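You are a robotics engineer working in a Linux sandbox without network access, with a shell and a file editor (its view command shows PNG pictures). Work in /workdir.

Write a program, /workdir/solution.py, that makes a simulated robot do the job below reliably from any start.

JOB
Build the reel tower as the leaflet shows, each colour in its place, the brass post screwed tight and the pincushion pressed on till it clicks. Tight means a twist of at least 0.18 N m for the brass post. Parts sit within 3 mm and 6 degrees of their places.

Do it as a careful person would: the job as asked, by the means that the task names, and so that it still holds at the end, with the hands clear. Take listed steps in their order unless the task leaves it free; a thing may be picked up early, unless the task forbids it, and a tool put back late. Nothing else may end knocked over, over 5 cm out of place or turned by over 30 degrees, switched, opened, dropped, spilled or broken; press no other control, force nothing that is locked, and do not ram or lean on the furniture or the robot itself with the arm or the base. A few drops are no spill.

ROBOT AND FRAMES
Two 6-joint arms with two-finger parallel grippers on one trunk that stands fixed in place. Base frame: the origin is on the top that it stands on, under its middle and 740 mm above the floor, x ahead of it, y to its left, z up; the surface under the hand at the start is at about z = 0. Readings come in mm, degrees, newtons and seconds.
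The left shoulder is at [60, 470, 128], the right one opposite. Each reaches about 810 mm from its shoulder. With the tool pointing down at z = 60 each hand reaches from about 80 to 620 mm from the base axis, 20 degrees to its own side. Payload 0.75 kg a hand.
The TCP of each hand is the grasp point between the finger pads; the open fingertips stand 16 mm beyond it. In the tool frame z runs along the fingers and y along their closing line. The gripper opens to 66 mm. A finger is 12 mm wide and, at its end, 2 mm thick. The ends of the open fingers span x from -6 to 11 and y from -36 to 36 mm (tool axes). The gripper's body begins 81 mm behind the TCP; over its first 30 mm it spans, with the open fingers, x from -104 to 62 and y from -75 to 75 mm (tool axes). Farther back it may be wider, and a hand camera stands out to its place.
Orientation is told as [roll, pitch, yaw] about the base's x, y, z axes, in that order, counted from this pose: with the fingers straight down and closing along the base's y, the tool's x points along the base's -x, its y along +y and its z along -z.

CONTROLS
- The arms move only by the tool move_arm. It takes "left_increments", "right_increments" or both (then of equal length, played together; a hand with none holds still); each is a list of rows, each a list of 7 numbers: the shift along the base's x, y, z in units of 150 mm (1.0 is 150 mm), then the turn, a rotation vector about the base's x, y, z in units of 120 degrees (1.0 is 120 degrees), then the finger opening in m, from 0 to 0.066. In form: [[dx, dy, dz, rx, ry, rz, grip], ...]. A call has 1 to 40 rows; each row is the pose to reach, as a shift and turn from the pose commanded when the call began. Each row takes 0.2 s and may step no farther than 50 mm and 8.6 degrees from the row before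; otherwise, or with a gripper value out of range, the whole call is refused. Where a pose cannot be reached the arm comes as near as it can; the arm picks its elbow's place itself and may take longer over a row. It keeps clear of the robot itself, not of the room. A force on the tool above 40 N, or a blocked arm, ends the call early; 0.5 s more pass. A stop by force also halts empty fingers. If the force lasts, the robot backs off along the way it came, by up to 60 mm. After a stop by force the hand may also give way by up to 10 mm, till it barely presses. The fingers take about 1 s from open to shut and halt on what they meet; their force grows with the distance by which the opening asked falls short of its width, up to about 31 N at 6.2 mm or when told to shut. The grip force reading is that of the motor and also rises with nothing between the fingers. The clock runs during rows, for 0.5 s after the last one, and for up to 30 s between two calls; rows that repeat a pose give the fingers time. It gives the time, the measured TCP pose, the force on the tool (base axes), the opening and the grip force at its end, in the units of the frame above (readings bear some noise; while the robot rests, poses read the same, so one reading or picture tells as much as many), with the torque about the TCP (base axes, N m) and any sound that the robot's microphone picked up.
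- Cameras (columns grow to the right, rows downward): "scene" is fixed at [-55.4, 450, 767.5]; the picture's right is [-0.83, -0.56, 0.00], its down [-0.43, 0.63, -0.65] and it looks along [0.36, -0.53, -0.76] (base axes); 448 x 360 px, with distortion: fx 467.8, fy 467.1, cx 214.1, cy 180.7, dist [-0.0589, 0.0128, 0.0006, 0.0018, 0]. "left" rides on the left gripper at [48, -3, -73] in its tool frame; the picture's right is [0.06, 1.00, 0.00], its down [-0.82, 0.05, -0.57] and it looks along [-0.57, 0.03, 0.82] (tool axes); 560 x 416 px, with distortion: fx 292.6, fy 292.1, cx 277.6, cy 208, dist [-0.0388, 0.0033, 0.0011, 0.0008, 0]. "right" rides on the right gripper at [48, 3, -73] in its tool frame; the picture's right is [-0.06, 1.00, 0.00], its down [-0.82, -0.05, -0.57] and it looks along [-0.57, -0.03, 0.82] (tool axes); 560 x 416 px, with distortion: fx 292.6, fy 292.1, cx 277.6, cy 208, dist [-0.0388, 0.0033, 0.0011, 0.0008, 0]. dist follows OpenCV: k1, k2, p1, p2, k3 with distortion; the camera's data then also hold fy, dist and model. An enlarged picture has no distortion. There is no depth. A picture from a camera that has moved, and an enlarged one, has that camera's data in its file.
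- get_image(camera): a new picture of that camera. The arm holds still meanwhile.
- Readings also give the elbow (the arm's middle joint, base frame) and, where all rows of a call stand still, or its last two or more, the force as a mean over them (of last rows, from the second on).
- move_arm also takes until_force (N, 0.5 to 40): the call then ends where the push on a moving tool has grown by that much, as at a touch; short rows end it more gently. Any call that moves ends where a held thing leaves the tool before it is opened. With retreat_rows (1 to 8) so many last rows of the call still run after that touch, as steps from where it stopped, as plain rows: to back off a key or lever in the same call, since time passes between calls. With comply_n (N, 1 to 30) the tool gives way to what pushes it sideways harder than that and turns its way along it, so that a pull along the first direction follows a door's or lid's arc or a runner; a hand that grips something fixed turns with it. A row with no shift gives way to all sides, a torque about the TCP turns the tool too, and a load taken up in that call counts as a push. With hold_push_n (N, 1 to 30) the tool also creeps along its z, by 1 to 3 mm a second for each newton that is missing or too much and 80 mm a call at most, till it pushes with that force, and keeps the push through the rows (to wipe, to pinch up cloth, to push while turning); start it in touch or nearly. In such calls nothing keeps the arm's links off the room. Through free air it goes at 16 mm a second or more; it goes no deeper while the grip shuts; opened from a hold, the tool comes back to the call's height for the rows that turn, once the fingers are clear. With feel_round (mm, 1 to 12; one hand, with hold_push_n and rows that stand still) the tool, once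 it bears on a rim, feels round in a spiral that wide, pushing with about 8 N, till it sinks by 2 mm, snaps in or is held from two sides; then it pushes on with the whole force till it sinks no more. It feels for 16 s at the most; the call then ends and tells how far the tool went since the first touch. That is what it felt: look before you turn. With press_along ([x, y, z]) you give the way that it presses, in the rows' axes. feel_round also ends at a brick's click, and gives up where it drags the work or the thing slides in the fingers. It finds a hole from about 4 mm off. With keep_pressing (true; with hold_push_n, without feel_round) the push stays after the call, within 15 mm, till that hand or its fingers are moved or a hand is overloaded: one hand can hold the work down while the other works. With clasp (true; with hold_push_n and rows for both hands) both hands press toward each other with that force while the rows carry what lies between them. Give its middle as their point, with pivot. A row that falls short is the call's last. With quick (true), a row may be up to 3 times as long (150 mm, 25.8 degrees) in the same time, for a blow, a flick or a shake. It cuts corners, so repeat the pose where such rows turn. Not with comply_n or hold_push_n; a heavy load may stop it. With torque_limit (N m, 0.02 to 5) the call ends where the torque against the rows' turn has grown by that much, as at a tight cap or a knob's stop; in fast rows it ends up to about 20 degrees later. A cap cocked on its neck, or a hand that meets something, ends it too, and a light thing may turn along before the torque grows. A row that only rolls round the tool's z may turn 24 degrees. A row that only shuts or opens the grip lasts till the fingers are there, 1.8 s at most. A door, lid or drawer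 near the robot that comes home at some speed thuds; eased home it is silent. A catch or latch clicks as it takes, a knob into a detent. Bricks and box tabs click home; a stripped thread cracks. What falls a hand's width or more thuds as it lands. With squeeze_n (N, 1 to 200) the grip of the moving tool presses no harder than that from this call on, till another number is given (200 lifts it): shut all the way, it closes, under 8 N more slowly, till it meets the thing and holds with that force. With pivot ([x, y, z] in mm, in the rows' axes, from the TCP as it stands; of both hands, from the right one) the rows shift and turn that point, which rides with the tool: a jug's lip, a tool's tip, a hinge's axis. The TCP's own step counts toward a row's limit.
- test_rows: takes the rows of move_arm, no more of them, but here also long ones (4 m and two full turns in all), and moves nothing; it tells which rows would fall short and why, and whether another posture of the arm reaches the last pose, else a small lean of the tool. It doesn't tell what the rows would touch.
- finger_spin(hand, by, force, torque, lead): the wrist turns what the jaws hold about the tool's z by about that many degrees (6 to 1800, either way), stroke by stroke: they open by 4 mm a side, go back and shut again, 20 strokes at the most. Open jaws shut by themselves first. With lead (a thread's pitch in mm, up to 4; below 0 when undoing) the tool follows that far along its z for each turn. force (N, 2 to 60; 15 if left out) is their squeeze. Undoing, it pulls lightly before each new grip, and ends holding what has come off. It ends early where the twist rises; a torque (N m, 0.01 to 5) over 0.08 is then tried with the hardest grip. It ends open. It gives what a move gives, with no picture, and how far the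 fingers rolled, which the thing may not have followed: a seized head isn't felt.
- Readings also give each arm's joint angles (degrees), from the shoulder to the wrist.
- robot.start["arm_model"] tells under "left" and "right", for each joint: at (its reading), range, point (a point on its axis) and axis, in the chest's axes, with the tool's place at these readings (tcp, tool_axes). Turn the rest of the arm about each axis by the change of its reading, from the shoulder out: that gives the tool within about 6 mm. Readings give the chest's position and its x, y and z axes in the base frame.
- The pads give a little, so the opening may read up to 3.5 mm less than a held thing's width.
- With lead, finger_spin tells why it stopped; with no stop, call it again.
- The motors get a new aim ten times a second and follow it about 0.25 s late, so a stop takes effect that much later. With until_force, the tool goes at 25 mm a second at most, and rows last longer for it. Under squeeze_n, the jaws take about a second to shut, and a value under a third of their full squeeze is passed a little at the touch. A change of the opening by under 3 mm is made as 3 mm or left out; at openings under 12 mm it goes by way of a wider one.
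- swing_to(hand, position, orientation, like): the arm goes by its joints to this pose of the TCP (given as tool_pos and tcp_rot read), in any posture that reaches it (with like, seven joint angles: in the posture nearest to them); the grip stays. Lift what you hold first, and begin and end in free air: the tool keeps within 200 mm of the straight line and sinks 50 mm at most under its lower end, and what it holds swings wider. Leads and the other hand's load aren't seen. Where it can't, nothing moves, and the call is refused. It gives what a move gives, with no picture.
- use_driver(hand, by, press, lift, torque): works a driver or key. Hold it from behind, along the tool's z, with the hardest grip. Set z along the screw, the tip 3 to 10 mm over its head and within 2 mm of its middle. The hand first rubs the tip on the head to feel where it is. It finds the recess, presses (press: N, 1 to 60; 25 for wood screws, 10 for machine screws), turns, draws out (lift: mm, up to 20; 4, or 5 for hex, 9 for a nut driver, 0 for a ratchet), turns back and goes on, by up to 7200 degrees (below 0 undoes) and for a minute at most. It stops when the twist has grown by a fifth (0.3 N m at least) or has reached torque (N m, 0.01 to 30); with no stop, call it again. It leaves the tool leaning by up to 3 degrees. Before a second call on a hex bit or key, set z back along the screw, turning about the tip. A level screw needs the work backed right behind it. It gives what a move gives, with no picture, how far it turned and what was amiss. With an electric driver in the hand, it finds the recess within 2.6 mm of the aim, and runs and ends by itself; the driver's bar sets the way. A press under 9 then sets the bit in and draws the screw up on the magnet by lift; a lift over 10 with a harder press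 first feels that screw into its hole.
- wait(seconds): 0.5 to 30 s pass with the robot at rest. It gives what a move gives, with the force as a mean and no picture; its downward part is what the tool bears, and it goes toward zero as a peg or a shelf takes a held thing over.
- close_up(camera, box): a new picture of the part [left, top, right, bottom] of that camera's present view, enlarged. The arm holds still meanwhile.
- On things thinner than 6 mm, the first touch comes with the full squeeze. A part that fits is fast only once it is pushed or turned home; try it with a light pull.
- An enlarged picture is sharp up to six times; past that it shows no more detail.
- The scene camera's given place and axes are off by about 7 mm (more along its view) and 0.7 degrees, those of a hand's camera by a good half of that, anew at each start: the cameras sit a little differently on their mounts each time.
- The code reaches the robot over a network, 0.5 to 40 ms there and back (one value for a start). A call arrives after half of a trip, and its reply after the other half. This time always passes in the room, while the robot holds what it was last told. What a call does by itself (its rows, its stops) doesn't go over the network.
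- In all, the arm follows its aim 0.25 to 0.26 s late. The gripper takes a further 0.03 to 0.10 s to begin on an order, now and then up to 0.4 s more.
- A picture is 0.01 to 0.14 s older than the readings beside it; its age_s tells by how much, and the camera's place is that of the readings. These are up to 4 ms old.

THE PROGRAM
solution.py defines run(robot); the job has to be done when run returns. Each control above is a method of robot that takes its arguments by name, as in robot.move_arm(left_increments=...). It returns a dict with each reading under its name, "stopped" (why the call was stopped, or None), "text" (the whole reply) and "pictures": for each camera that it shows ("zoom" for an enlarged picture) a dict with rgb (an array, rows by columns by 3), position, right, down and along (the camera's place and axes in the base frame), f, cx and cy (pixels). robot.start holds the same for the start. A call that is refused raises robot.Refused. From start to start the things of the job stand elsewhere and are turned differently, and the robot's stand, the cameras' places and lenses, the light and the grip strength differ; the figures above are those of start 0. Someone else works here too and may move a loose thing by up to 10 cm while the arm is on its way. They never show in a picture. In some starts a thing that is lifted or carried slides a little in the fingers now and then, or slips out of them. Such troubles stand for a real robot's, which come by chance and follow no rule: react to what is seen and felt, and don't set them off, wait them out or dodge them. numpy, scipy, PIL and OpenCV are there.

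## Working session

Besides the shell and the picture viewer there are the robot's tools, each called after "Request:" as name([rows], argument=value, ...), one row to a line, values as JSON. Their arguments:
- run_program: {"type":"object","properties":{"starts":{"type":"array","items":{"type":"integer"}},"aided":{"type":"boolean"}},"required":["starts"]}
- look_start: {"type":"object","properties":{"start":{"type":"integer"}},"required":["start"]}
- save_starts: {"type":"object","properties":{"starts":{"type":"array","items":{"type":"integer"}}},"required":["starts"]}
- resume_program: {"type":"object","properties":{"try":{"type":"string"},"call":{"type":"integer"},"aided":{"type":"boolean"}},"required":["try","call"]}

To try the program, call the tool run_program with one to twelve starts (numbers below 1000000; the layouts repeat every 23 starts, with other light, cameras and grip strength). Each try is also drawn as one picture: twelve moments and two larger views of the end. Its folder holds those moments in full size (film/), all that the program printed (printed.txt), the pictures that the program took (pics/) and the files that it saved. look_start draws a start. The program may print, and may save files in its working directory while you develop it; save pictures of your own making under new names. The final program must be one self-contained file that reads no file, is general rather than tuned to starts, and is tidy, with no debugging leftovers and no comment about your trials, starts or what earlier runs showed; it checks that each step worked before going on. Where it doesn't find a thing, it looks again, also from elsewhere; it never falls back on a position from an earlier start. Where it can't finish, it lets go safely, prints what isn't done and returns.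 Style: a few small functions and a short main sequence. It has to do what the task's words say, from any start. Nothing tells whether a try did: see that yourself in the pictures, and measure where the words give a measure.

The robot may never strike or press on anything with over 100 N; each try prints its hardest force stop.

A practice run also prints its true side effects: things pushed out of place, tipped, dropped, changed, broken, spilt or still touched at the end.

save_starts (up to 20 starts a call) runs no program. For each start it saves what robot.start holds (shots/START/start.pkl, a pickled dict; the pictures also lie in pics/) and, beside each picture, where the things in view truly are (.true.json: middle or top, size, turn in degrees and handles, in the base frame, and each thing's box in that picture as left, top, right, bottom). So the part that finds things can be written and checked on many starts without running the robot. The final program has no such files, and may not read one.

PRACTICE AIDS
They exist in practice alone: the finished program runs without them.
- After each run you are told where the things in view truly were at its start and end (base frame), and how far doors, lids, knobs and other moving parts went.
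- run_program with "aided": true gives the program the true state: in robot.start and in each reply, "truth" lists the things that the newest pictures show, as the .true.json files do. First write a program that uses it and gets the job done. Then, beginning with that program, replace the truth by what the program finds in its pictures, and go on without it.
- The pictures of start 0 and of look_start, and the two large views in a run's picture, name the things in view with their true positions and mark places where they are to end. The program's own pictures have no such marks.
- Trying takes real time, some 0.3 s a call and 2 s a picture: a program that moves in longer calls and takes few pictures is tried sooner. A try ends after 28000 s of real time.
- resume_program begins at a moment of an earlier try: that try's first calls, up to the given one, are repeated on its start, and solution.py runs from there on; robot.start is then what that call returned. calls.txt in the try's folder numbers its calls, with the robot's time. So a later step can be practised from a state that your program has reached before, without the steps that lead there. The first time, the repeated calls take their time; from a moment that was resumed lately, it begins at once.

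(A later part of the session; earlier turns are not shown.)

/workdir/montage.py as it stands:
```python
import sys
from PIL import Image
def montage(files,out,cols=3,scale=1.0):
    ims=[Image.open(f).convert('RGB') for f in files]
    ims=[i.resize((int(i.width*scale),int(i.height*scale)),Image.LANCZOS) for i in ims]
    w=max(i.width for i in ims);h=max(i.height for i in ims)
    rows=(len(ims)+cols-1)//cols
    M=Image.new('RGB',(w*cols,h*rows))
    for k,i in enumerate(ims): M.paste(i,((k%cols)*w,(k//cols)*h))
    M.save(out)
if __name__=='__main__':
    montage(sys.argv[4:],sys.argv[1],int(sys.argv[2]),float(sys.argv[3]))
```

View /workdir/pics/m1.png

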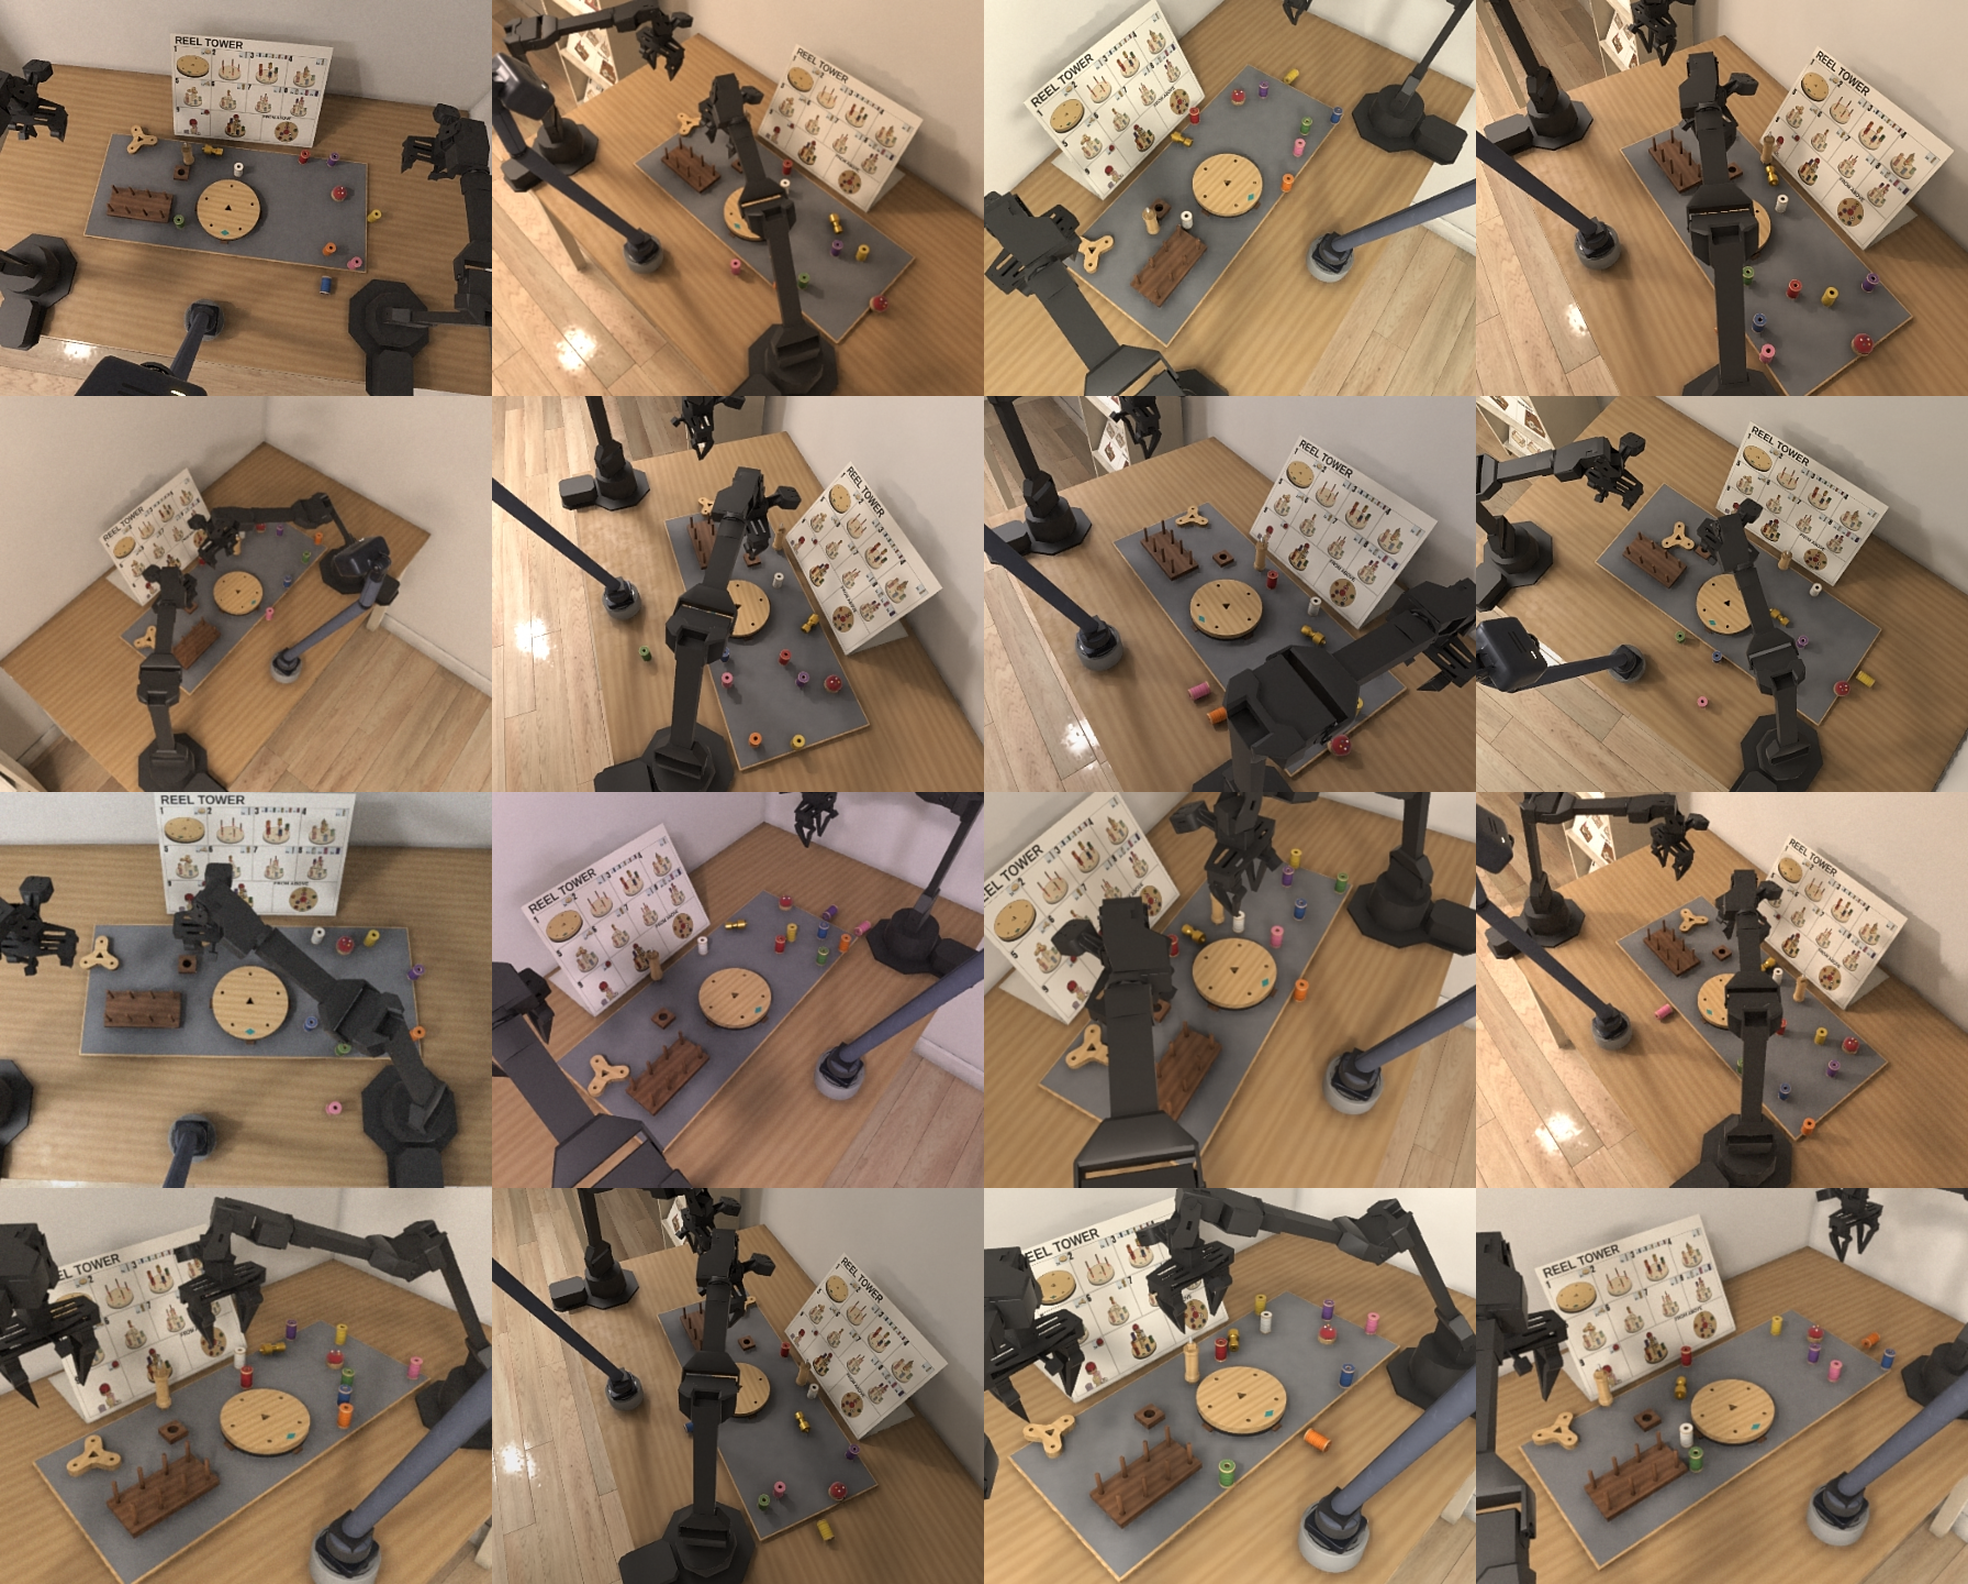

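```bash
cd /workdir; python3 -c "
import json,pickle
for s in range(23):
    t=json.load(open(f'shots/{s}/pics/000_scene.true.json'))
    st=pickle.load(open(f'shots/{s}/start.pkl','rb'))
    names=set(x['name'] for x in t['things'])
    pegs=[x['centre'] for x in t['things'] if x['name']=='reel peg']
    print(s,names,st['left_tool_pos'],st['right_tool_pos'],'cam',st['pictures']['scene']['position'],st['pictures']['scene']['f'])
    print('   pegs',pegs[0],pegs[-1],len(pegs))
    print('   reels',[(int(x['centre'][0]),int(x['centre'][1]),int(x['centre'][2]))+(('L',x['tilt'],x['yaw']) if x['tilt']>3 else ()) for x in t['things'] if x['name']=='silk reel'])
"
```

```text
0 {'reel peg', 'silk reel'} [323.1, 266.0, 273.0] [348.7, -53.7, 224.7] cam [-55.4 450.  767.5] 467.8
   pegs [255.0, 200.0, 40.0] [310.0, 56.0, 40.0] 8
   reels [(428, -194, 31), (136, -147, 13, 'L', 90, -88.0), (483, -383, 31), (189, 34, 31), (190, -312, 31), (356, -478, 31), (253, -505, 31), (427, -338, 31)]
1 {'reel peg', 'silk reel'} [357.4, 373.1, 285.5] [395.6, -469.9, 203.6] cam [ -1.5 390.2 928.2] 336.1
   pegs [255.0, 300.0, 40.0] [310.0, 156.0, 40.0] 8
   reels [(495, -46, 31), (275, -458, 13, 'L', 90, -177.0), (450, -296, 31), (240, 122, 31), (192, -406, 31), (315, -286, 31), (243, -276, 31), (299, 100, 31)]
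2 {'reel peg', 'tower column', 'silk reel', 'upper tier'} [272.1, 227.0, 330.2] [339.7, -91.8, 225.3] cam [  80.1 -603.7  907.2] 329.1
   pegs [255.0, 200.0, 40.0] [310.0, 56.0, 40.0] 8
   reels [(285, -3, 31), (385, -482, 31), (217, -438, 31), (418, -390, 31), (220, -502, 31), (470, -282, 31)]
3 {'reel peg', 'silk reel'} [294.7, 195.9, 271.8] [396.5, -470.9, 267.1] cam [-123.7  291.5  889.8] 376.5
   pegs [255.0, 200.0, 40.0] [310.0, 56.0, 40.0] 8
   reels [(283, -2, 31), (271, -468, 31), (321, -466, 31), (183, -433, 31), (197, -362, 31), (387, -479, 31), (210, -238, 31), (431, -71, 31)]
4 {'reel peg', 'silk reel'} [396.5, 306.5, 226.4] [283.0, -57.4, 271.3] cam [-293.4  413.8  641.7] 407.3
   pegs [255.0, 200.0, 40.0] [310.0, 56.0, 40.0] 8
   reels [(413, -125, 31), (199, -507, 31), (350, -461, 31), (127, -289, 22), (243, -363, 31), (295, -489, 31), (195, -272, 31), (310, 18, 31)]
5 {'reel peg', 'tower column', 'silk reel'} [393.7, 350.7, 254.2] [285.2, -42.2, 252.5] cam [-337.2  461.4  637.9] 467.8
   pegs [255.0, 200.0, 40.0] [310.0, 56.0, 40.0] 8
   reels [(427, -233, 31), (372, -546, 13, 'L', 90, 2.0), (161, -323, 22), (136, -232, 13, 'L', 90, -85.0), (403, -429, 31), (259, -502, 31), (490, -247, 31)]
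6 {'reel peg', 'silk reel'} [304.9, 287.1, 325.1] [346.7, -65.9, 224.5] cam [-177.8 -586.4  778.8] 393.3
   pegs [255.0, 200.0, 40.0] [311.0, 55.0, 40.0] 8
   reels [(317, -248, 31), (201, -387, 31), (308, -500, 31), (225, 10, 31), (162, -339, 22), (393, -450, 31), (125, -205, 22), (466, -187, 31)]
7 {'reel peg', 'tower column', 'silk reel'} [275.2, 222.5, 321.1] [288.1, -12.4, 224.2] cam [  -2.8 -185.4 1059. ] 387.7
   pegs [255.0, 250.0, 40.0] [310.0, 106.0, 40.0] 8
   reels [(332, -259, 31), (176, -27, 31), (299, -484, 13, 'L', 90, -2.0), (178, -224, 31), (441, -410, 31), (162, -145, 22), (433, -57, 31)]
8 {'reel peg', 'silk reel'} [325.1, 263.4, 284.9] [385.0, -631.7, 213.6] cam [-156.5  371.7  824.6] 405.3
   pegs [255.0, 200.0, 40.0] [310.0, 56.0, 40.0] 8
   reels [(457, -153, 31), (270, -463, 31), (362, -504, 31), (249, -364, 31), (186, -214, 31), (407, -369, 31), (200, -366, 31), (408, -247, 31)]
9 {'reel peg', 'tower column', 'silk reel'} [345.3, 407.7, 264.3] [395.3, -470.5, 203.3] cam [ -39.4  -79.7 1027.2] 352.3
   pegs [255.0, 300.0, 40.0] [310.0, 156.0, 40.0] 7
   reels [(486, -217, 31), (221, -301, 31), (333, -424, 22), (244, 106, 31), (128, -302, 13, 'L', 90, -95.0), (489, -301, 31), (192, -370, 31), (420, -33, 31)]
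10 {'reel peg', 'tower column', 'silk reel'} [347.4, 289.7, 251.0] [288.7, -6.4, 224.5] cam [-279.2 -634.4 1212.6] 467.8
   pegs [255.0, 200.0, 40.0] [310.0, 56.0, 40.0] 8
   reels [(474, -81, 31), (401, -407, 31), (232, -351, 31), (243, -245, 31), (364, -351, 31), (143, -201, 22), (416, -123, 31)]
11 {'reel peg', 'silk reel'} [362.7, 402.9, 249.8] [395.4, -469.1, 202.9] cam [ -1.1 429.9 936.2] 394.4
   pegs [255.0, 300.0, 40.0] [310.0, 156.0, 40.0] 8
   reels [(495, -139, 31), (181, -107, 31), (369, -438, 13, 'L', 90, 177.0), (235, -288, 31), (186, -369, 31), (397, -330, 31), (213, -216, 31), (317, 119, 31)]
12 {'reel peg', 'tower column', 'silk reel'} [321.0, 267.8, 273.0] [286.8, -26.5, 224.5] cam [ -49.1 -565.3  882.1] 389.7
   pegs [255.0, 200.0, 40.0] [310.0, 56.0, 40.0] 8
   reels [(315, -328, 31), (369, -382, 31), (248, -249, 31), (207, -349, 31), (467, -405, 31), (184, -408, 31), (432, -133, 31)]
13 {'silk reel', 'brass post', 'reel peg', 'tower column', 'upper tier'} [316.5, 156.2, 226.3] [344.2, -76.3, 224.6] cam [-322.6  655.7 1533.7] 467.8
   pegs [255.0, 200.0, 40.0] [310.0, 56.0, 40.0] 6
   reels [(492, -145, 31), (221, -503, 31), (206, -400, 31), (193, -266, 31), (358, -441, 31), (162, -124, 22), (461, -339, 31)]
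14 {'reel peg', 'silk reel'} [289.7, 202.9, 314.1] [345.4, -73.0, 224.4] cam [ 113.1 -594.1  918. ] 342.3
   pegs [255.0, 200.0, 40.0] [310.0, 56.0, 40.0] 8
   reels [(366, -296, 31), (227, -461, 31), (317, -495, 31), (32, -176, 22), (223, -243, 31), (385, -363, 31), (209, -309, 31), (436, -74, 31)]
15 {'reel peg', 'tower column', 'silk reel', 'upper tier'} [270.2, 228.6, 323.0] [395.3, -470.6, 203.3] cam [ -91.1 -602.4  834.5] 392.9
   pegs [255.0, 250.0, 40.0] [310.0, 106.0, 40.0] 8
   reels [(444, -66, 31), (134, -283, 13, 'L', 90, -98.0), (363, -430, 31), (454, -353, 31), (130, -215, 13, 'L', 90, -97.0), (474, -190, 31)]
16 {'reel peg', 'tower column', 'silk reel'} [286.8, 207.2, 297.7] [342.8, -81.0, 224.9] cam [ -56.6 -327.8 1400.5] 467.8
   pegs [255.0, 200.0, 40.0] [310.0, 56.0, 40.0] 8
   reels [(458, -12, 31), (355, -544, 13, 'L', 90, 180.0), (146, -73, 22), (162, -185, 22), (332, -348, 31), (42, -227, 22), (480, -296, 31)]
17 {'reel peg', 'silk reel'} [321.3, 267.6, 227.2] [349.2, -54.6, 224.4] cam [   1.6  -95.4 1048.3] 422.3
   pegs [255.0, 200.0, 40.0] [310.0, 56.0, 40.0] 8
   reels [(344, -282, 31), (229, -492, 31), (461, -409, 31), (194, -325, 31), (249, -255, 31), (376, -507, 31), (66, -301, 22), (466, -281, 31)]
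18 {'reel peg', 'silk reel'} [323.0, 435.3, 331.7] [395.5, -469.6, 203.5] cam [-112.   486.7  867.9] 403.6
   pegs [255.0, 300.0, 40.0] [310.0, 156.0, 40.0] 8
   reels [(315, -228, 31), (185, -340, 31), (317, -284, 31), (206, -262, 31), (255, -344, 31), (287, -442, 13, 'L', 90, -2.0), (183, -443, 13, 'L', 90, 172.0), (470, -96, 31)]
19 {'reel peg', 'silk reel'} [316.9, 155.0, 226.0] [275.3, -86.3, 278.0] cam [ 26.5 427.1 825.4] 439.0
   pegs [255.0, 200.0, 40.0] [310.0, 56.0, 40.0] 8
   reels [(448, -115, 31), (161, -143, 22), (330, -502, 31), (198, -473, 31), (250, -345, 31), (320, -433, 31), (262, -244, 31), (355, -245, 31)]
20 {'reel peg', 'silk reel'} [359.6, 211.6, 226.3] [335.2, -108.6, 225.0] cam [-237.6 -722.4 1152.9] 467.8
   pegs [255.0, 200.0, 40.0] [310.0, 56.0, 40.0] 8
   reels [(347, -270, 31), (212, -509, 31), (409, -355, 31), (195, -297, 31), (229, -411, 31), (365, -440, 31), (141, -32, 13, 'L', 90, 93.0), (454, -142, 31)]
21 {'reel peg', 'silk reel'} [339.0, 244.1, 271.1] [347.3, -61.4, 224.7] cam [-221.4  398.7  686.7] 467.8
   pegs [255.0, 200.0, 40.0] [310.0, 56.0, 40.0] 8
   reels [(418, -177, 31), (203, -241, 31), (399, -462, 31), (275, -335, 31), (242, -285, 31), (490, -385, 31), (206, -481, 31), (481, -213, 31)]
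22 {'reel peg', 'tower column', 'silk reel'} [309.9, 169.6, 276.2] [283.7, -54.9, 268.1] cam [  34.6 -651.   913.1] 348.5
   pegs [255.0, 200.0, 40.0] [310.0, 56.0, 40.0] 8
   reels [(483, -52, 31), (323, -549, 13, 'L', 90, -4.0), (217, -439, 31), (140, -173, 13, 'L', 90, 90.0), (481, -415, 31), (265, -426, 31), (483, -215, 31)]
```

```bash
cd /workdir; python3 -c "
import json,glob
for s in range(40):
  seen=set()
  for c in ['scene','left','right']:
    t=json.load(open(f'shots/{s}/pics/000_{c}.true.json'))
    for x in t['things']:
        if x['name'] not in ('reel peg','silk reel') and x['name'] not in seen:
            seen.add(x['name']); print(s,c,x)
"
cat > solution.py <<'E'
import numpy as np, pickle
from scipy.spatial.transform import Rotation as Rot
from PIL import Image
R0=np.diag([-1.,1,-1])
def run(robot):
    st=robot.start
    p=np.array(st['right_tool_pos'])
    print(robot.test_rows(right_increments=[[ (330-p[0])/150,(-100-p[1])/150,(260-p[2])/150,0,-45/120,0,0.066]])['text'])
    r=robot.swing_to(hand='right',position=[380,-100,260],orientation=[0,-40,0])
    print(r['text'])
    r=robot.get_image(camera='right')
    print(r['text'])
    for box in [[0,0,280,208],[280,0,560,208],[0,208,280,416],[280,208,560,416]]:
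        r=robot.close_up(camera='right',box=box)
        print(r['text'],{k:(v if k!='rgb' else v.shape) for k,v in r['pictures']['zoom'].items()})
    r=robot.get_image(camera='scene')
E
```

```text
2 scene {'name': 'tower column', 'centre': [417.0, -72.0, 67.0], 'size': [30.0, 30.0, 115.0], 'yaw': -2.0, 'tilt': 0, 'foot_top_z': [9.0, 124.0], 'box': [247, 148, 259, 172]}
2 scene {'name': 'upper tier', 'centre': [311.0, 279.0, 14.0], 'size': [93.0, 85.0, 14.0], 'yaw': 78.0, 'tilt': 11, 'foot_top_z': [-3.0, 31.0], 'box': [177, 95, 200, 113]}
5 scene {'name': 'tower column', 'centre': [445.0, 30.0, 67.0], 'size': [30.0, 30.0, 115.0], 'yaw': 130.0, 'tilt': 0, 'foot_top_z': [9.0, 124.0], 'box': [140, 186, 156, 231]}
7 scene {'name': 'tower column', 'centre': [424.0, -188.0, 67.0], 'size': [30.0, 30.0, 115.0], 'yaw': 137.0, 'tilt': 0, 'foot_top_z': [9.0, 124.0], 'box': [286, 181, 302, 201]}
9 scene {'name': 'tower column', 'centre': [436.0, 115.0, 67.0], 'size': [30.0, 30.0, 115.0], 'yaw': 151.0, 'tilt': 0, 'foot_top_z': [9.0, 124.0], 'box': [165, 130, 177, 150]}
10 scene {'name': 'tower column', 'centre': [492.0, 104.0, 67.0], 'size': [30.0, 30.0, 115.0], 'yaw': -16.0, 'tilt': 0, 'foot_top_z': [9.0, 124.0], 'box': [230, 99, 236, 112]}
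12 scene {'name': 'tower column', 'centre': [494.0, 13.0, 67.0], 'size': [30.0, 30.0, 115.0], 'yaw': -146.0, 'tilt': 0, 'foot_top_z': [9.0, 124.0], 'box': [259, 119, 272, 149]}
13 scene {'name': 'tower column', 'centre': [423.0, -261.0, 67.0], 'size': [30.0, 30.0, 115.0], 'yaw': 104.0, 'tilt': 0, 'foot_top_z': [9.0, 124.0], 'box': [212, 125, 219, 145]}
13 scene {'name': 'upper tier', 'centre': [413.0, 224.0, 16.0], 'size': [93.0, 85.0, 14.0], 'yaw': -28.0, 'tilt': 0, 'foot_top_z': [9.0, 23.0], 'box': [122, 209, 142, 231]}
13 scene {'name': 'brass post', 'centre': [468.0, -45.0, 22.0], 'size': [26.0, 26.0, 60.0], 'yaw': 139.0, 'tilt': 87, 'foot_top_z': [7.0, 36.0]}
15 scene {'name': 'tower column', 'centre': [454.0, -3.0, 67.0], 'size': [30.0, 30.0, 115.0], 'yaw': 44.0, 'tilt': 0, 'foot_top_z': [9.0, 124.0], 'box': [246, 128, 258, 160]}
15 scene {'name': 'upper tier', 'centre': [418.0, 259.0, 16.0], 'size': [93.0, 85.0, 14.0], 'yaw': -155.0, 'tilt': 0, 'foot_top_z': [9.0, 23.0], 'box': [174, 100, 204, 120]}
16 scene {'name': 'tower column', 'centre': [491.0, -180.0, 67.0], 'size': [30.0, 30.0, 115.0], 'yaw': -76.0, 'tilt': 0, 'foot_top_z': [9.0, 124.0], 'box': [275, 140, 288, 158]}
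22 scene {'name': 'tower column', 'centre': [475.0, -167.0, 67.0], 'size': [30.0, 30.0, 115.0], 'yaw': 70.0, 'tilt': 0, 'foot_top_z': [9.0, 124.0], 'box': [276, 156, 290, 180]}
25 scene {'name': 'tower column', 'centre': [417.0, -72.0, 67.0], 'size': [30.0, 30.0, 115.0], 'yaw': -2.0, 'tilt': 0, 'foot_top_z': [9.0, 124.0], 'box': [255, 149, 268, 173]}
25 scene {'name': 'upper tier', 'centre': [311.0, 279.0, 14.0], 'size': [93.0, 85.0, 14.0], 'yaw': 78.0, 'tilt': 11, 'foot_top_z': [-3.0, 31.0], 'box': [184, 98, 208, 114]}
27 scene {'name': 'tower column', 'centre': [448.0, 16.0, 67.0], 'size': [30.0, 30.0, 115.0], 'yaw': -95.0, 'tilt': 0, 'foot_top_z': [9.0, 124.0]}
33 scene {'name': 'tower column', 'centre': [492.0, 104.0, 67.0], 'size': [30.0, 30.0, 115.0], 'yaw': -16.0, 'tilt': 0, 'foot_top_z': [9.0, 124.0], 'box': [238, 90, 245, 112]}
36 scene {'name': 'tower column', 'centre': [423.0, -261.0, 67.0], 'size': [30.0, 30.0, 115.0], 'yaw': 104.0, 'tilt': 0, 'foot_top_z': [9.0, 124.0], 'box': [282, 166, 296, 184]}
36 scene {'name': 'upper tier', 'centre': [414.0, 223.0, 16.0], 'size': [93.0, 85.0, 14.0], 'yaw': -28.0, 'tilt': 0, 'foot_top_z': [9.0, 23.0], 'box': [142, 108, 169, 135]}
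36 scene {'name': 'brass post', 'centre': [468.0, -45.0, 22.0], 'size': [26.0, 26.0, 60.0], 'yaw': 139.0, 'tilt': 87, 'foot_top_z': [7.0, 36.0]}
```

Request:
run_program(starts=[0])

```text
start 0: the program ran to its end; ended at 2 s after 8 calls; force stops 0; side effects: none; picture: runs/004_start0/film.png
truly, at the start (base frame, mm): reel peg middle [255.0, 200.0, 40.0], turned -90.0 degrees; silk reel middle [428.0, -194.0, 31.0], turned -130.0 degrees; reel peg middle [255.0, 152.0, 40.0], turned -90.0 degrees; silk reel middle [136.0, -147.0, 13.0], turned -88.0 degrees; reel peg middle [255.0, 104.0, 40.0], turned -90.0 degrees; silk reel middle [483.0, -383.0, 31.0], turned 60.0 degrees; reel peg middle [255.0, 56.0, 40.0], turned -90.0 degrees; silk reel middle [189.0, 34.0, 31.0], turned 8.0 degrees; reel peg middle [310.0, 200.0, 40.0], turned -90.0 degrees; silk reel middle [190.0, -312.0, 31.0], turned -91.0 degrees; reel peg middle [310.0, 152.0, 40.0], turned -90.0 degrees; silk reel middle [356.0, -478.0, 31.0], turned 115.0 degrees; reel peg middle [310.0, 104.0, 40.0], turned -90.0 degrees; silk reel middle [253.0, -505.0, 31.0], turned -154.0 degrees; reel peg middle [310.0, 56.0, 40.0], turned -90.0 degrees; silk reel middle [427.0, -338.0, 31.0], turned -175.0 degrees
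truly, at the end (base frame, mm): reel peg middle [255.0, 200.0, 40.0], turned -90.0 degrees; silk reel middle [428.0, -194.0, 31.0], turned -130.0 degrees; reel peg middle [255.0, 152.0, 40.0], turned -90.0 degrees; silk reel middle [136.0, -147.0, 13.0], turned -88.0 degrees; reel peg middle [255.0, 104.0, 40.0], turned -90.0 degrees; silk reel middle [483.0, -383.0, 31.0], turned 60.0 degrees; reel peg middle [255.0, 56.0, 40.0], turned -90.0 degrees; silk reel middle [189.0, 34.0, 31.0], turned 8.0 degrees; reel peg middle [310.0, 200.0, 40.0], turned -90.0 degrees; silk reel middle [190.0, -312.0, 31.0], turned -91.0 degrees; reel peg middle [310.0, 152.0, 40.0], turned -90.0 degrees; silk reel middle [356.0, -478.0, 31.0], turned 115.0 degrees; reel peg middle [310.0, 104.0, 40.0], turned -90.0 degrees; silk reel middle [253.0, -505.0, 31.0], turned -154.0 degrees; reel peg middle [310.0, 56.0, 40.0], turned -90.0 degrees; silk reel middle [427.0, -338.0, 31.0], turned -175.0 degrees
every row is in reach
clock: 1.6
left_tool_pos: [323.2, 265.9, 272.9]
left_tcp_rot: [0.5, 0.6, 0.0]
left_contact_force: [2.2, -1.6, 1.5]
left_wrist_torque: [0.04, 0.1, -0.01]
left_grip_width: 66.0
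left_finger_force: 0.0
left_joint angles: [37.8, -3.9, 0.0, 86.0, 0.0, 98.7, 37.8]
left_elbow: [91.0, 446.1, 431.0]
right_tool_pos: [381.6, -98.5, 244.8]
right_tcp_rot: [-1.8, -38.7, 0.8]
right_contact_force: [4.0, 7.2, 2.1]
right_wrist_torque: [-0.05, 0.1, -0.07]
right_grip_width: 66.0
right_finger_force: 0.2
right_joint angles: [62.4, 12.8, 0.0, 78.4, -36.1, 73.4, 68.0]
right_elbow: [118.1, -358.9, 406.9]
chest position: [-0.0, 0.2, 128.0]
chest axes: [[1.0, 0.0, 0.0], [0.0, 1.0, 0.0], [0.0, 0.0, 1.0]]
taken
1.87 times; it has an f, cx and cy of its own {'position': array([298.8, -94.8, 271. ]), 'right': array([0.0523, 0.9986, 0.012 ]), 'down': array([ 0.2764, -0.026 ,  0.9607]), 'along': array([ 0.9596, -0.047 , -0.2774]), 'f': 546.6, 'cx': 553.0, 'cy': 413.5, 'age_s': 0.046, 'rgb': (414, 560, 3)}
1.87 times; it has an f, cx and cy of its own {'position': array([298.9, -94.8, 271. ]), 'right': array([0.0522, 0.9986, 0.0118]), 'down': array([ 0.2762, -0.0258,  0.9608]), 'along': array([ 0.9596, -0.0469, -0.2772]), 'f': 548.1, 'cx': -1.5, 'cy': 413.5, 'age_s': 0.029, 'rgb': (414, 560, 3)}
1.88 times; it has an f, cx and cy of its own {'position': array([298.9, -94.8, 271. ]), 'right': array([0.0522, 0.9986, 0.0117]), 'down': array([ 0.2761, -0.0257,  0.9608]), 'along': array([ 0.9597, -0.0469, -0.2772]), 'f': 550.7, 'cx': 553.9, 'cy': 0.5, 'age_s': 0.036, 'rgb': (414, 560, 3)}
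1.89 times; it has an f, cx and cy of its own {'position': array([298.9, -94.8, 270.9]), 'right': array([0.0522, 0.9986, 0.0117]), 'down': array([ 0.276 , -0.0257,  0.9608]), 'along': array([ 0.9597, -0.0469, -0.2771]), 'f': 552.2, 'cx': -2.4, 'cy': 0.5, 'age_s': 0.029, 'rgb': (414, 560, 3)}
```

```bash
cd /workdir; ls -R runs/004_start0; cat runs/004_start0/calls.txt; python3 montage.py pics/m1.png 2 1.5 runs/004_start0/pics/*zoom*.png
```

```text
runs/004_start0:
calls.txt
film
film.png
pics
printed.txt
solution.py

runs/004_start0/film:
00_0s.png
01_0s.png
02_0s.png
03_2s.png
04_2s.png
05_2s.png
06_2s.png
07_2s.png
08_2s.png
09_2s.png
10_2s.png
11_2s.png

runs/004_start0/pics:
000_left.json
000_left.png
000_right.json
000_right.png
000_scene.json
000_scene.png
003_right.json
003_right.png
004_zoom.json
004_zoom.png
005_zoom.json
005_zoom.png
006_zoom.json
006_zoom.png
007_zoom.json
007_zoom.png
008_scene.json
008_scene.png
1 0.1 s test_rows
2 1.6 s swing_to
3 1.6 s get_image
4 1.7 s close_up
5 1.8 s close_up
6 1.8 s close_up
7 1.9 s close_up
8 1.9 s get_image
```

View /workdir/pics/m1.png

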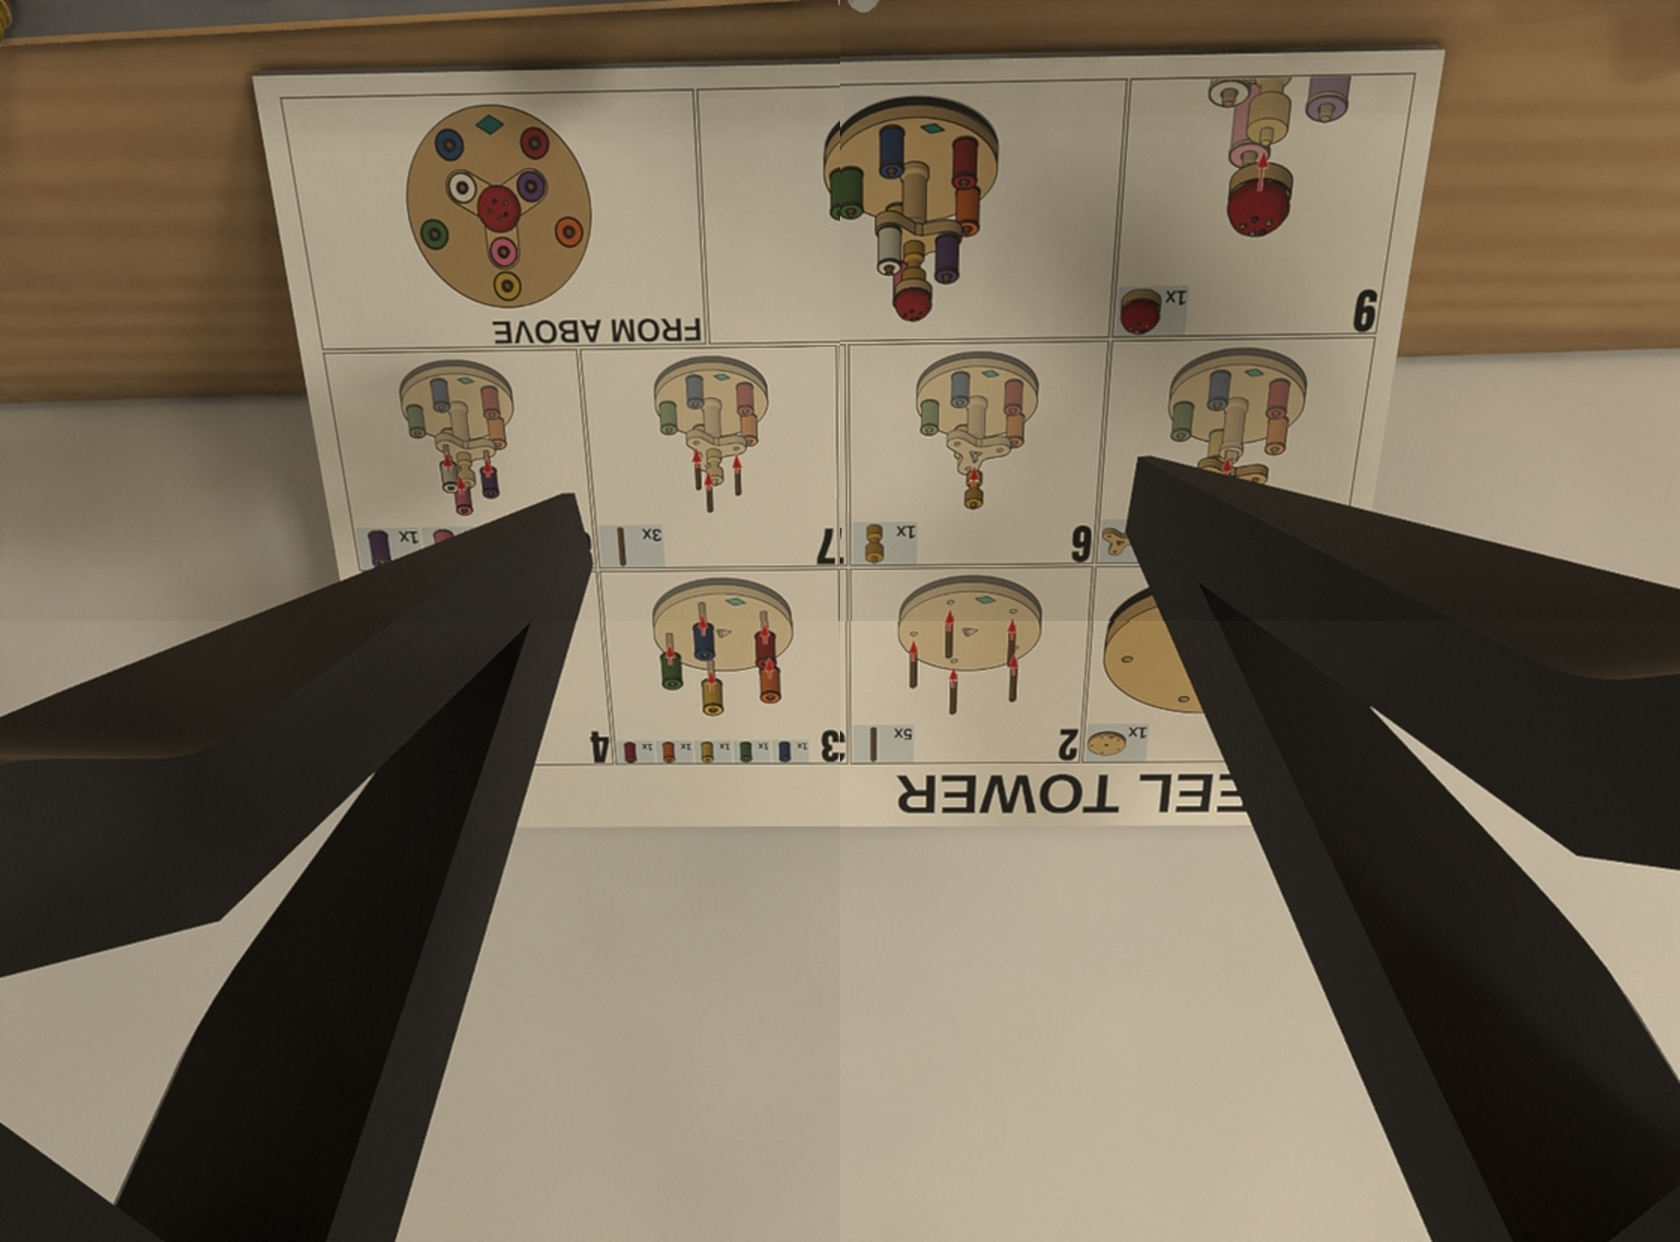

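View /workdir/runs/004_start0/film.png

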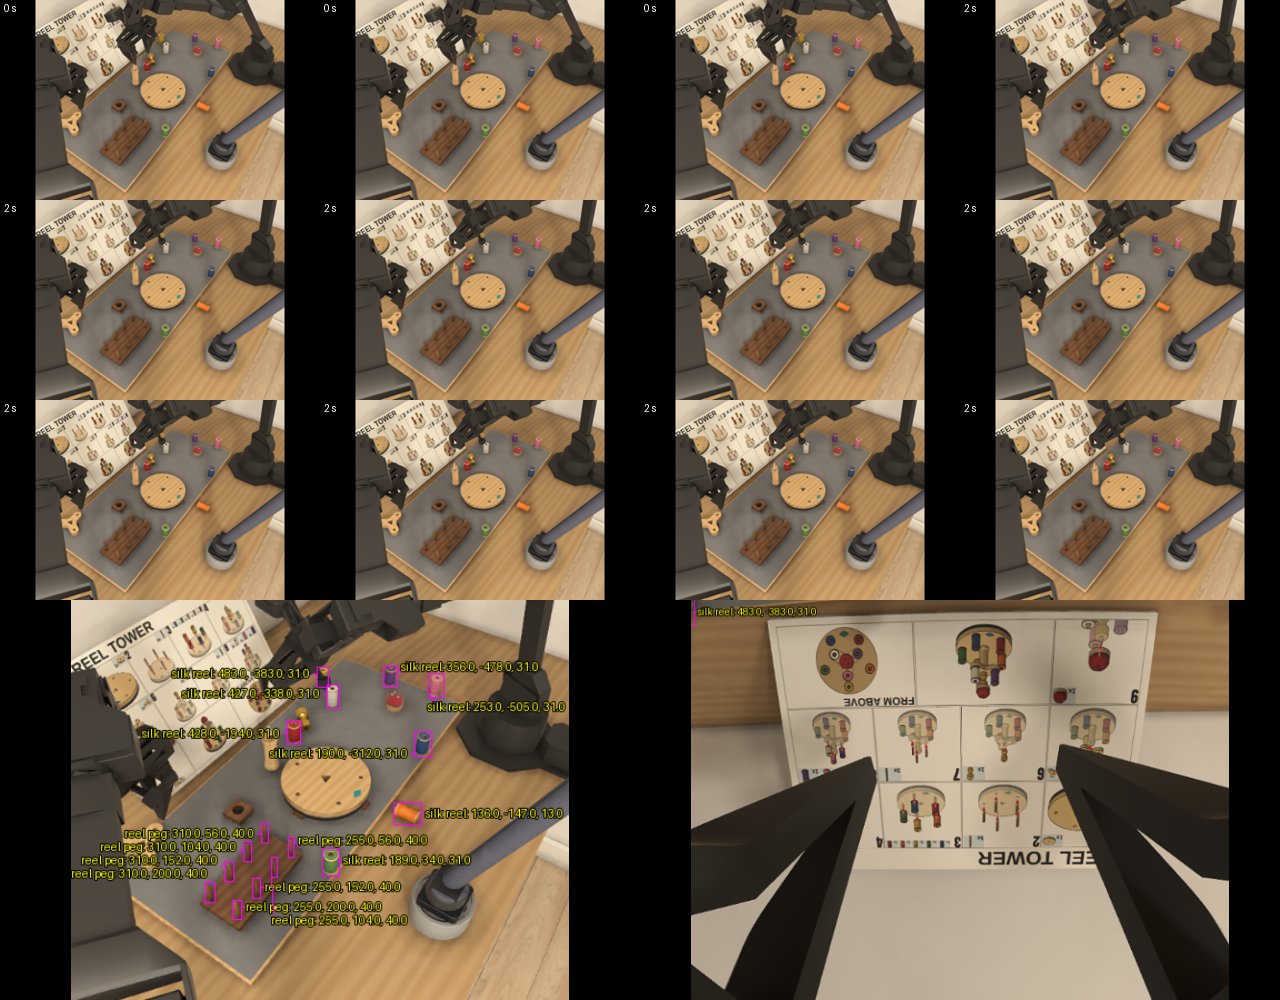

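```bash
cd /workdir; cat > solution.py <<'E'
import numpy as np, pickle
from scipy.spatial.transform import Rotation as Rot
LOG=[]
def snap(robot,cam,box=None):
    r=robot.get_image(camera=cam) if box is None else robot.close_up(camera=cam,box=box)
    return list(r['pictures'].values())[0]
def zoom_at(robot,cam,pic,P,size):
    d=np.array(P)-pic['position']; z=d@pic['along']
    u=pic['cx']+pic['f']*(d@pic['right'])/z; v=pic['cy']+pic['f']*(d@pic['down'])/z
    H,W=pic['rgb'].shape[:2]
    h=max(size*pic['f']/z/2,H/12); w=h*W/H
    u=np.clip(u,w,W-w); v=np.clip(v,h,H-h)
    return snap(robot,cam,[int(u-w),int(v-h),int(u+w),int(v+h)])
def run(robot):
    robot.swing_to(hand='right',position=[330,-60,300],orientation=[0,-45,0])
    p=snap(robot,'right')
    for box in [[100,20,230,130],[220,20,350,130],[320,20,450,130],[120,110,230,200],[210,110,320,200],[300,110,410,200]]:
        snap(robot,'right',box)
    robot.swing_to(hand='right',position=[330,-100,400],orientation=[0,-60,0])
    p=snap(robot,'right')
    robot.swing_to(hand='right',position=[250,-120,140],orientation=[0,0,0])
    p=snap(robot,'right')
    zoom_at(robot,'right',p,[300,-120,30],200)
    zoom_at(robot,'right',p,[300,-120,30],50)
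    zoom_at(robot,'right',p,[430,-90,60],150)
    robot.swing_to(hand='right',position=[280,-380,140],orientation=[0,0,0])
    p=snap(robot,'right')
    robot.swing_to(hand='right',position=[280,-500,300],orientation=[0,0,0])
    robot.swing_to(hand='left',position=[250,400,300],orientation=[0,0,0])
    s=snap(robot,'scene')
    zoom_at(robot,'scene',s,[300,-120,30],220)
    zoom_at(robot,'scene',s,[430,-150,50],150)
    zoom_at(robot,'scene',s,[290,130,30],180)
    zoom_at(robot,'scene',s,[420,150,30],250)
    zoom_at(robot,'scene',s,[300,-420,30],150)
E
```

```text
(no output)
```

Request:
run_program(starts=[0])

```text
start 0: the program ran to its end; ended at 9 s after 25 calls; force stops 0; side effects: none; picture: runs/005_start0/film.png
truly, at the start (base frame, mm): reel peg middle [255.0, 200.0, 40.0], turned -90.0 degrees; silk reel middle [428.0, -194.0, 31.0], turned -130.0 degrees; reel peg middle [255.0, 152.0, 40.0], turned -90.0 degrees; silk reel middle [136.0, -147.0, 13.0], turned -88.0 degrees; reel peg middle [255.0, 104.0, 40.0], turned -90.0 degrees; silk reel middle [483.0, -383.0, 31.0], turned 60.0 degrees; reel peg middle [255.0, 56.0, 40.0], turned -90.0 degrees; silk reel middle [189.0, 34.0, 31.0], turned 8.0 degrees; reel peg middle [310.0, 200.0, 40.0], turned -90.0 degrees; silk reel middle [190.0, -312.0, 31.0], turned -91.0 degrees; reel peg middle [310.0, 152.0, 40.0], turned -90.0 degrees; silk reel middle [356.0, -478.0, 31.0], turned 115.0 degrees; reel peg middle [310.0, 104.0, 40.0], turned -90.0 degrees; silk reel middle [253.0, -505.0, 31.0], turned -154.0 degrees; reel peg middle [310.0, 56.0, 40.0], turned -90.0 degrees; silk reel middle [427.0, -338.0, 31.0], turned -175.0 degrees
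truly, at the end (base frame, mm): reel peg middle [255.0, 200.0, 40.0], turned -90.0 degrees; silk reel middle [428.0, -194.0, 31.0], turned -130.0 degrees; reel peg middle [255.0, 152.0, 40.0], turned -90.0 degrees; silk reel middle [136.0, -147.0, 13.0], turned -88.0 degrees; reel peg middle [255.0, 104.0, 40.0], turned -90.0 degrees; silk reel middle [483.0, -383.0, 31.0], turned 60.0 degrees; reel peg middle [255.0, 56.0, 40.0], turned -90.0 degrees; silk reel middle [189.0, 34.0, 31.0], turned 8.0 degrees; reel peg middle [310.0, 200.0, 40.0], turned -90.0 degrees; silk reel middle [190.0, -312.0, 31.0], turned -91.0 degrees; reel peg middle [310.0, 152.0, 40.0], turned -90.0 degrees; silk reel middle [356.0, -478.0, 31.0], turned 115.0 degrees; reel peg middle [310.0, 104.0, 40.0], turned -90.0 degrees; silk reel middle [253.0, -505.0, 31.0], turned -154.0 degrees; reel peg middle [310.0, 56.0, 40.0], turned -90.0 degrees; silk reel middle [427.0, -338.0, 31.0], turned -175.0 degrees
```

```bash
cd /workdir; ls runs/005_start0/pics/*.png | tr '\n' ' '; cat > m.py <<'E'
import sys,glob
from PIL import Image, ImageDraw
# usage: m.py run cols scale rot nums...
run=glob.glob(f'runs/{sys.argv[1]}*')[0];cols=int(sys.argv[2]);sc=float(sys.argv[3]);rot=int(sys.argv[4])
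ims=[]
for n in sys.argv[5:]:
    for f in sorted(glob.glob(f'{run}/pics/{int(n):03d}_*.png')):
        i=Image.open(f).convert('RGB').rotate(rot)
        i=i.resize((int(i.width*sc),int(i.height*sc)),Image.LANCZOS)
        ImageDraw.Draw(i).text((3,3),f.split('/')[-1],fill=(0,255,0))
        ims.append(i)
w=max(i.width for i in ims);h=max(i.height for i in ims)
M=Image.new('RGB',(w*cols,h*((len(ims)+cols-1)//cols)))
for k,i in enumerate(ims): M.paste(i,((k%cols)*w,(k//cols)*h))
M.save('pics/m1.png')
E
python3 m.py 005 3 1 180 2 3 4 5 6 7 8 10; cp pics/m1.png pics/m2.png;  python3 m.py 005 3 1 0 12 13 14 15 17 20 21 22 23 24 25
```

```text
runs/005_start0/pics/000_left.png runs/005_start0/pics/000_right.png runs/005_start0/pics/000_scene.png runs/005_start0/pics/002_right.png runs/005_start0/pics/003_zoom.png runs/005_start0/pics/004_zoom.png runs/005_start0/pics/005_zoom.png runs/005_start0/pics/006_zoom.png runs/005_start0/pics/007_zoom.png runs/005_start0/pics/008_zoom.png runs/005_start0/pics/010_right.png runs/005_start0/pics/012_right.png runs/005_start0/pics/013_zoom.png runs/005_start0/pics/014_zoom.png runs/005_start0/pics/015_zoom.png runs/005_start0/pics/018_right.png runs/005_start0/pics/021_scene.png runs/005_start0/pics/022_zoom.png runs/005_start0/pics/023_zoom.png runs/005_start0/pics/024_zoom.png runs/005_start0/pics/025_zoom.png runs/005_start0/pics/026_zoom.png 
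```

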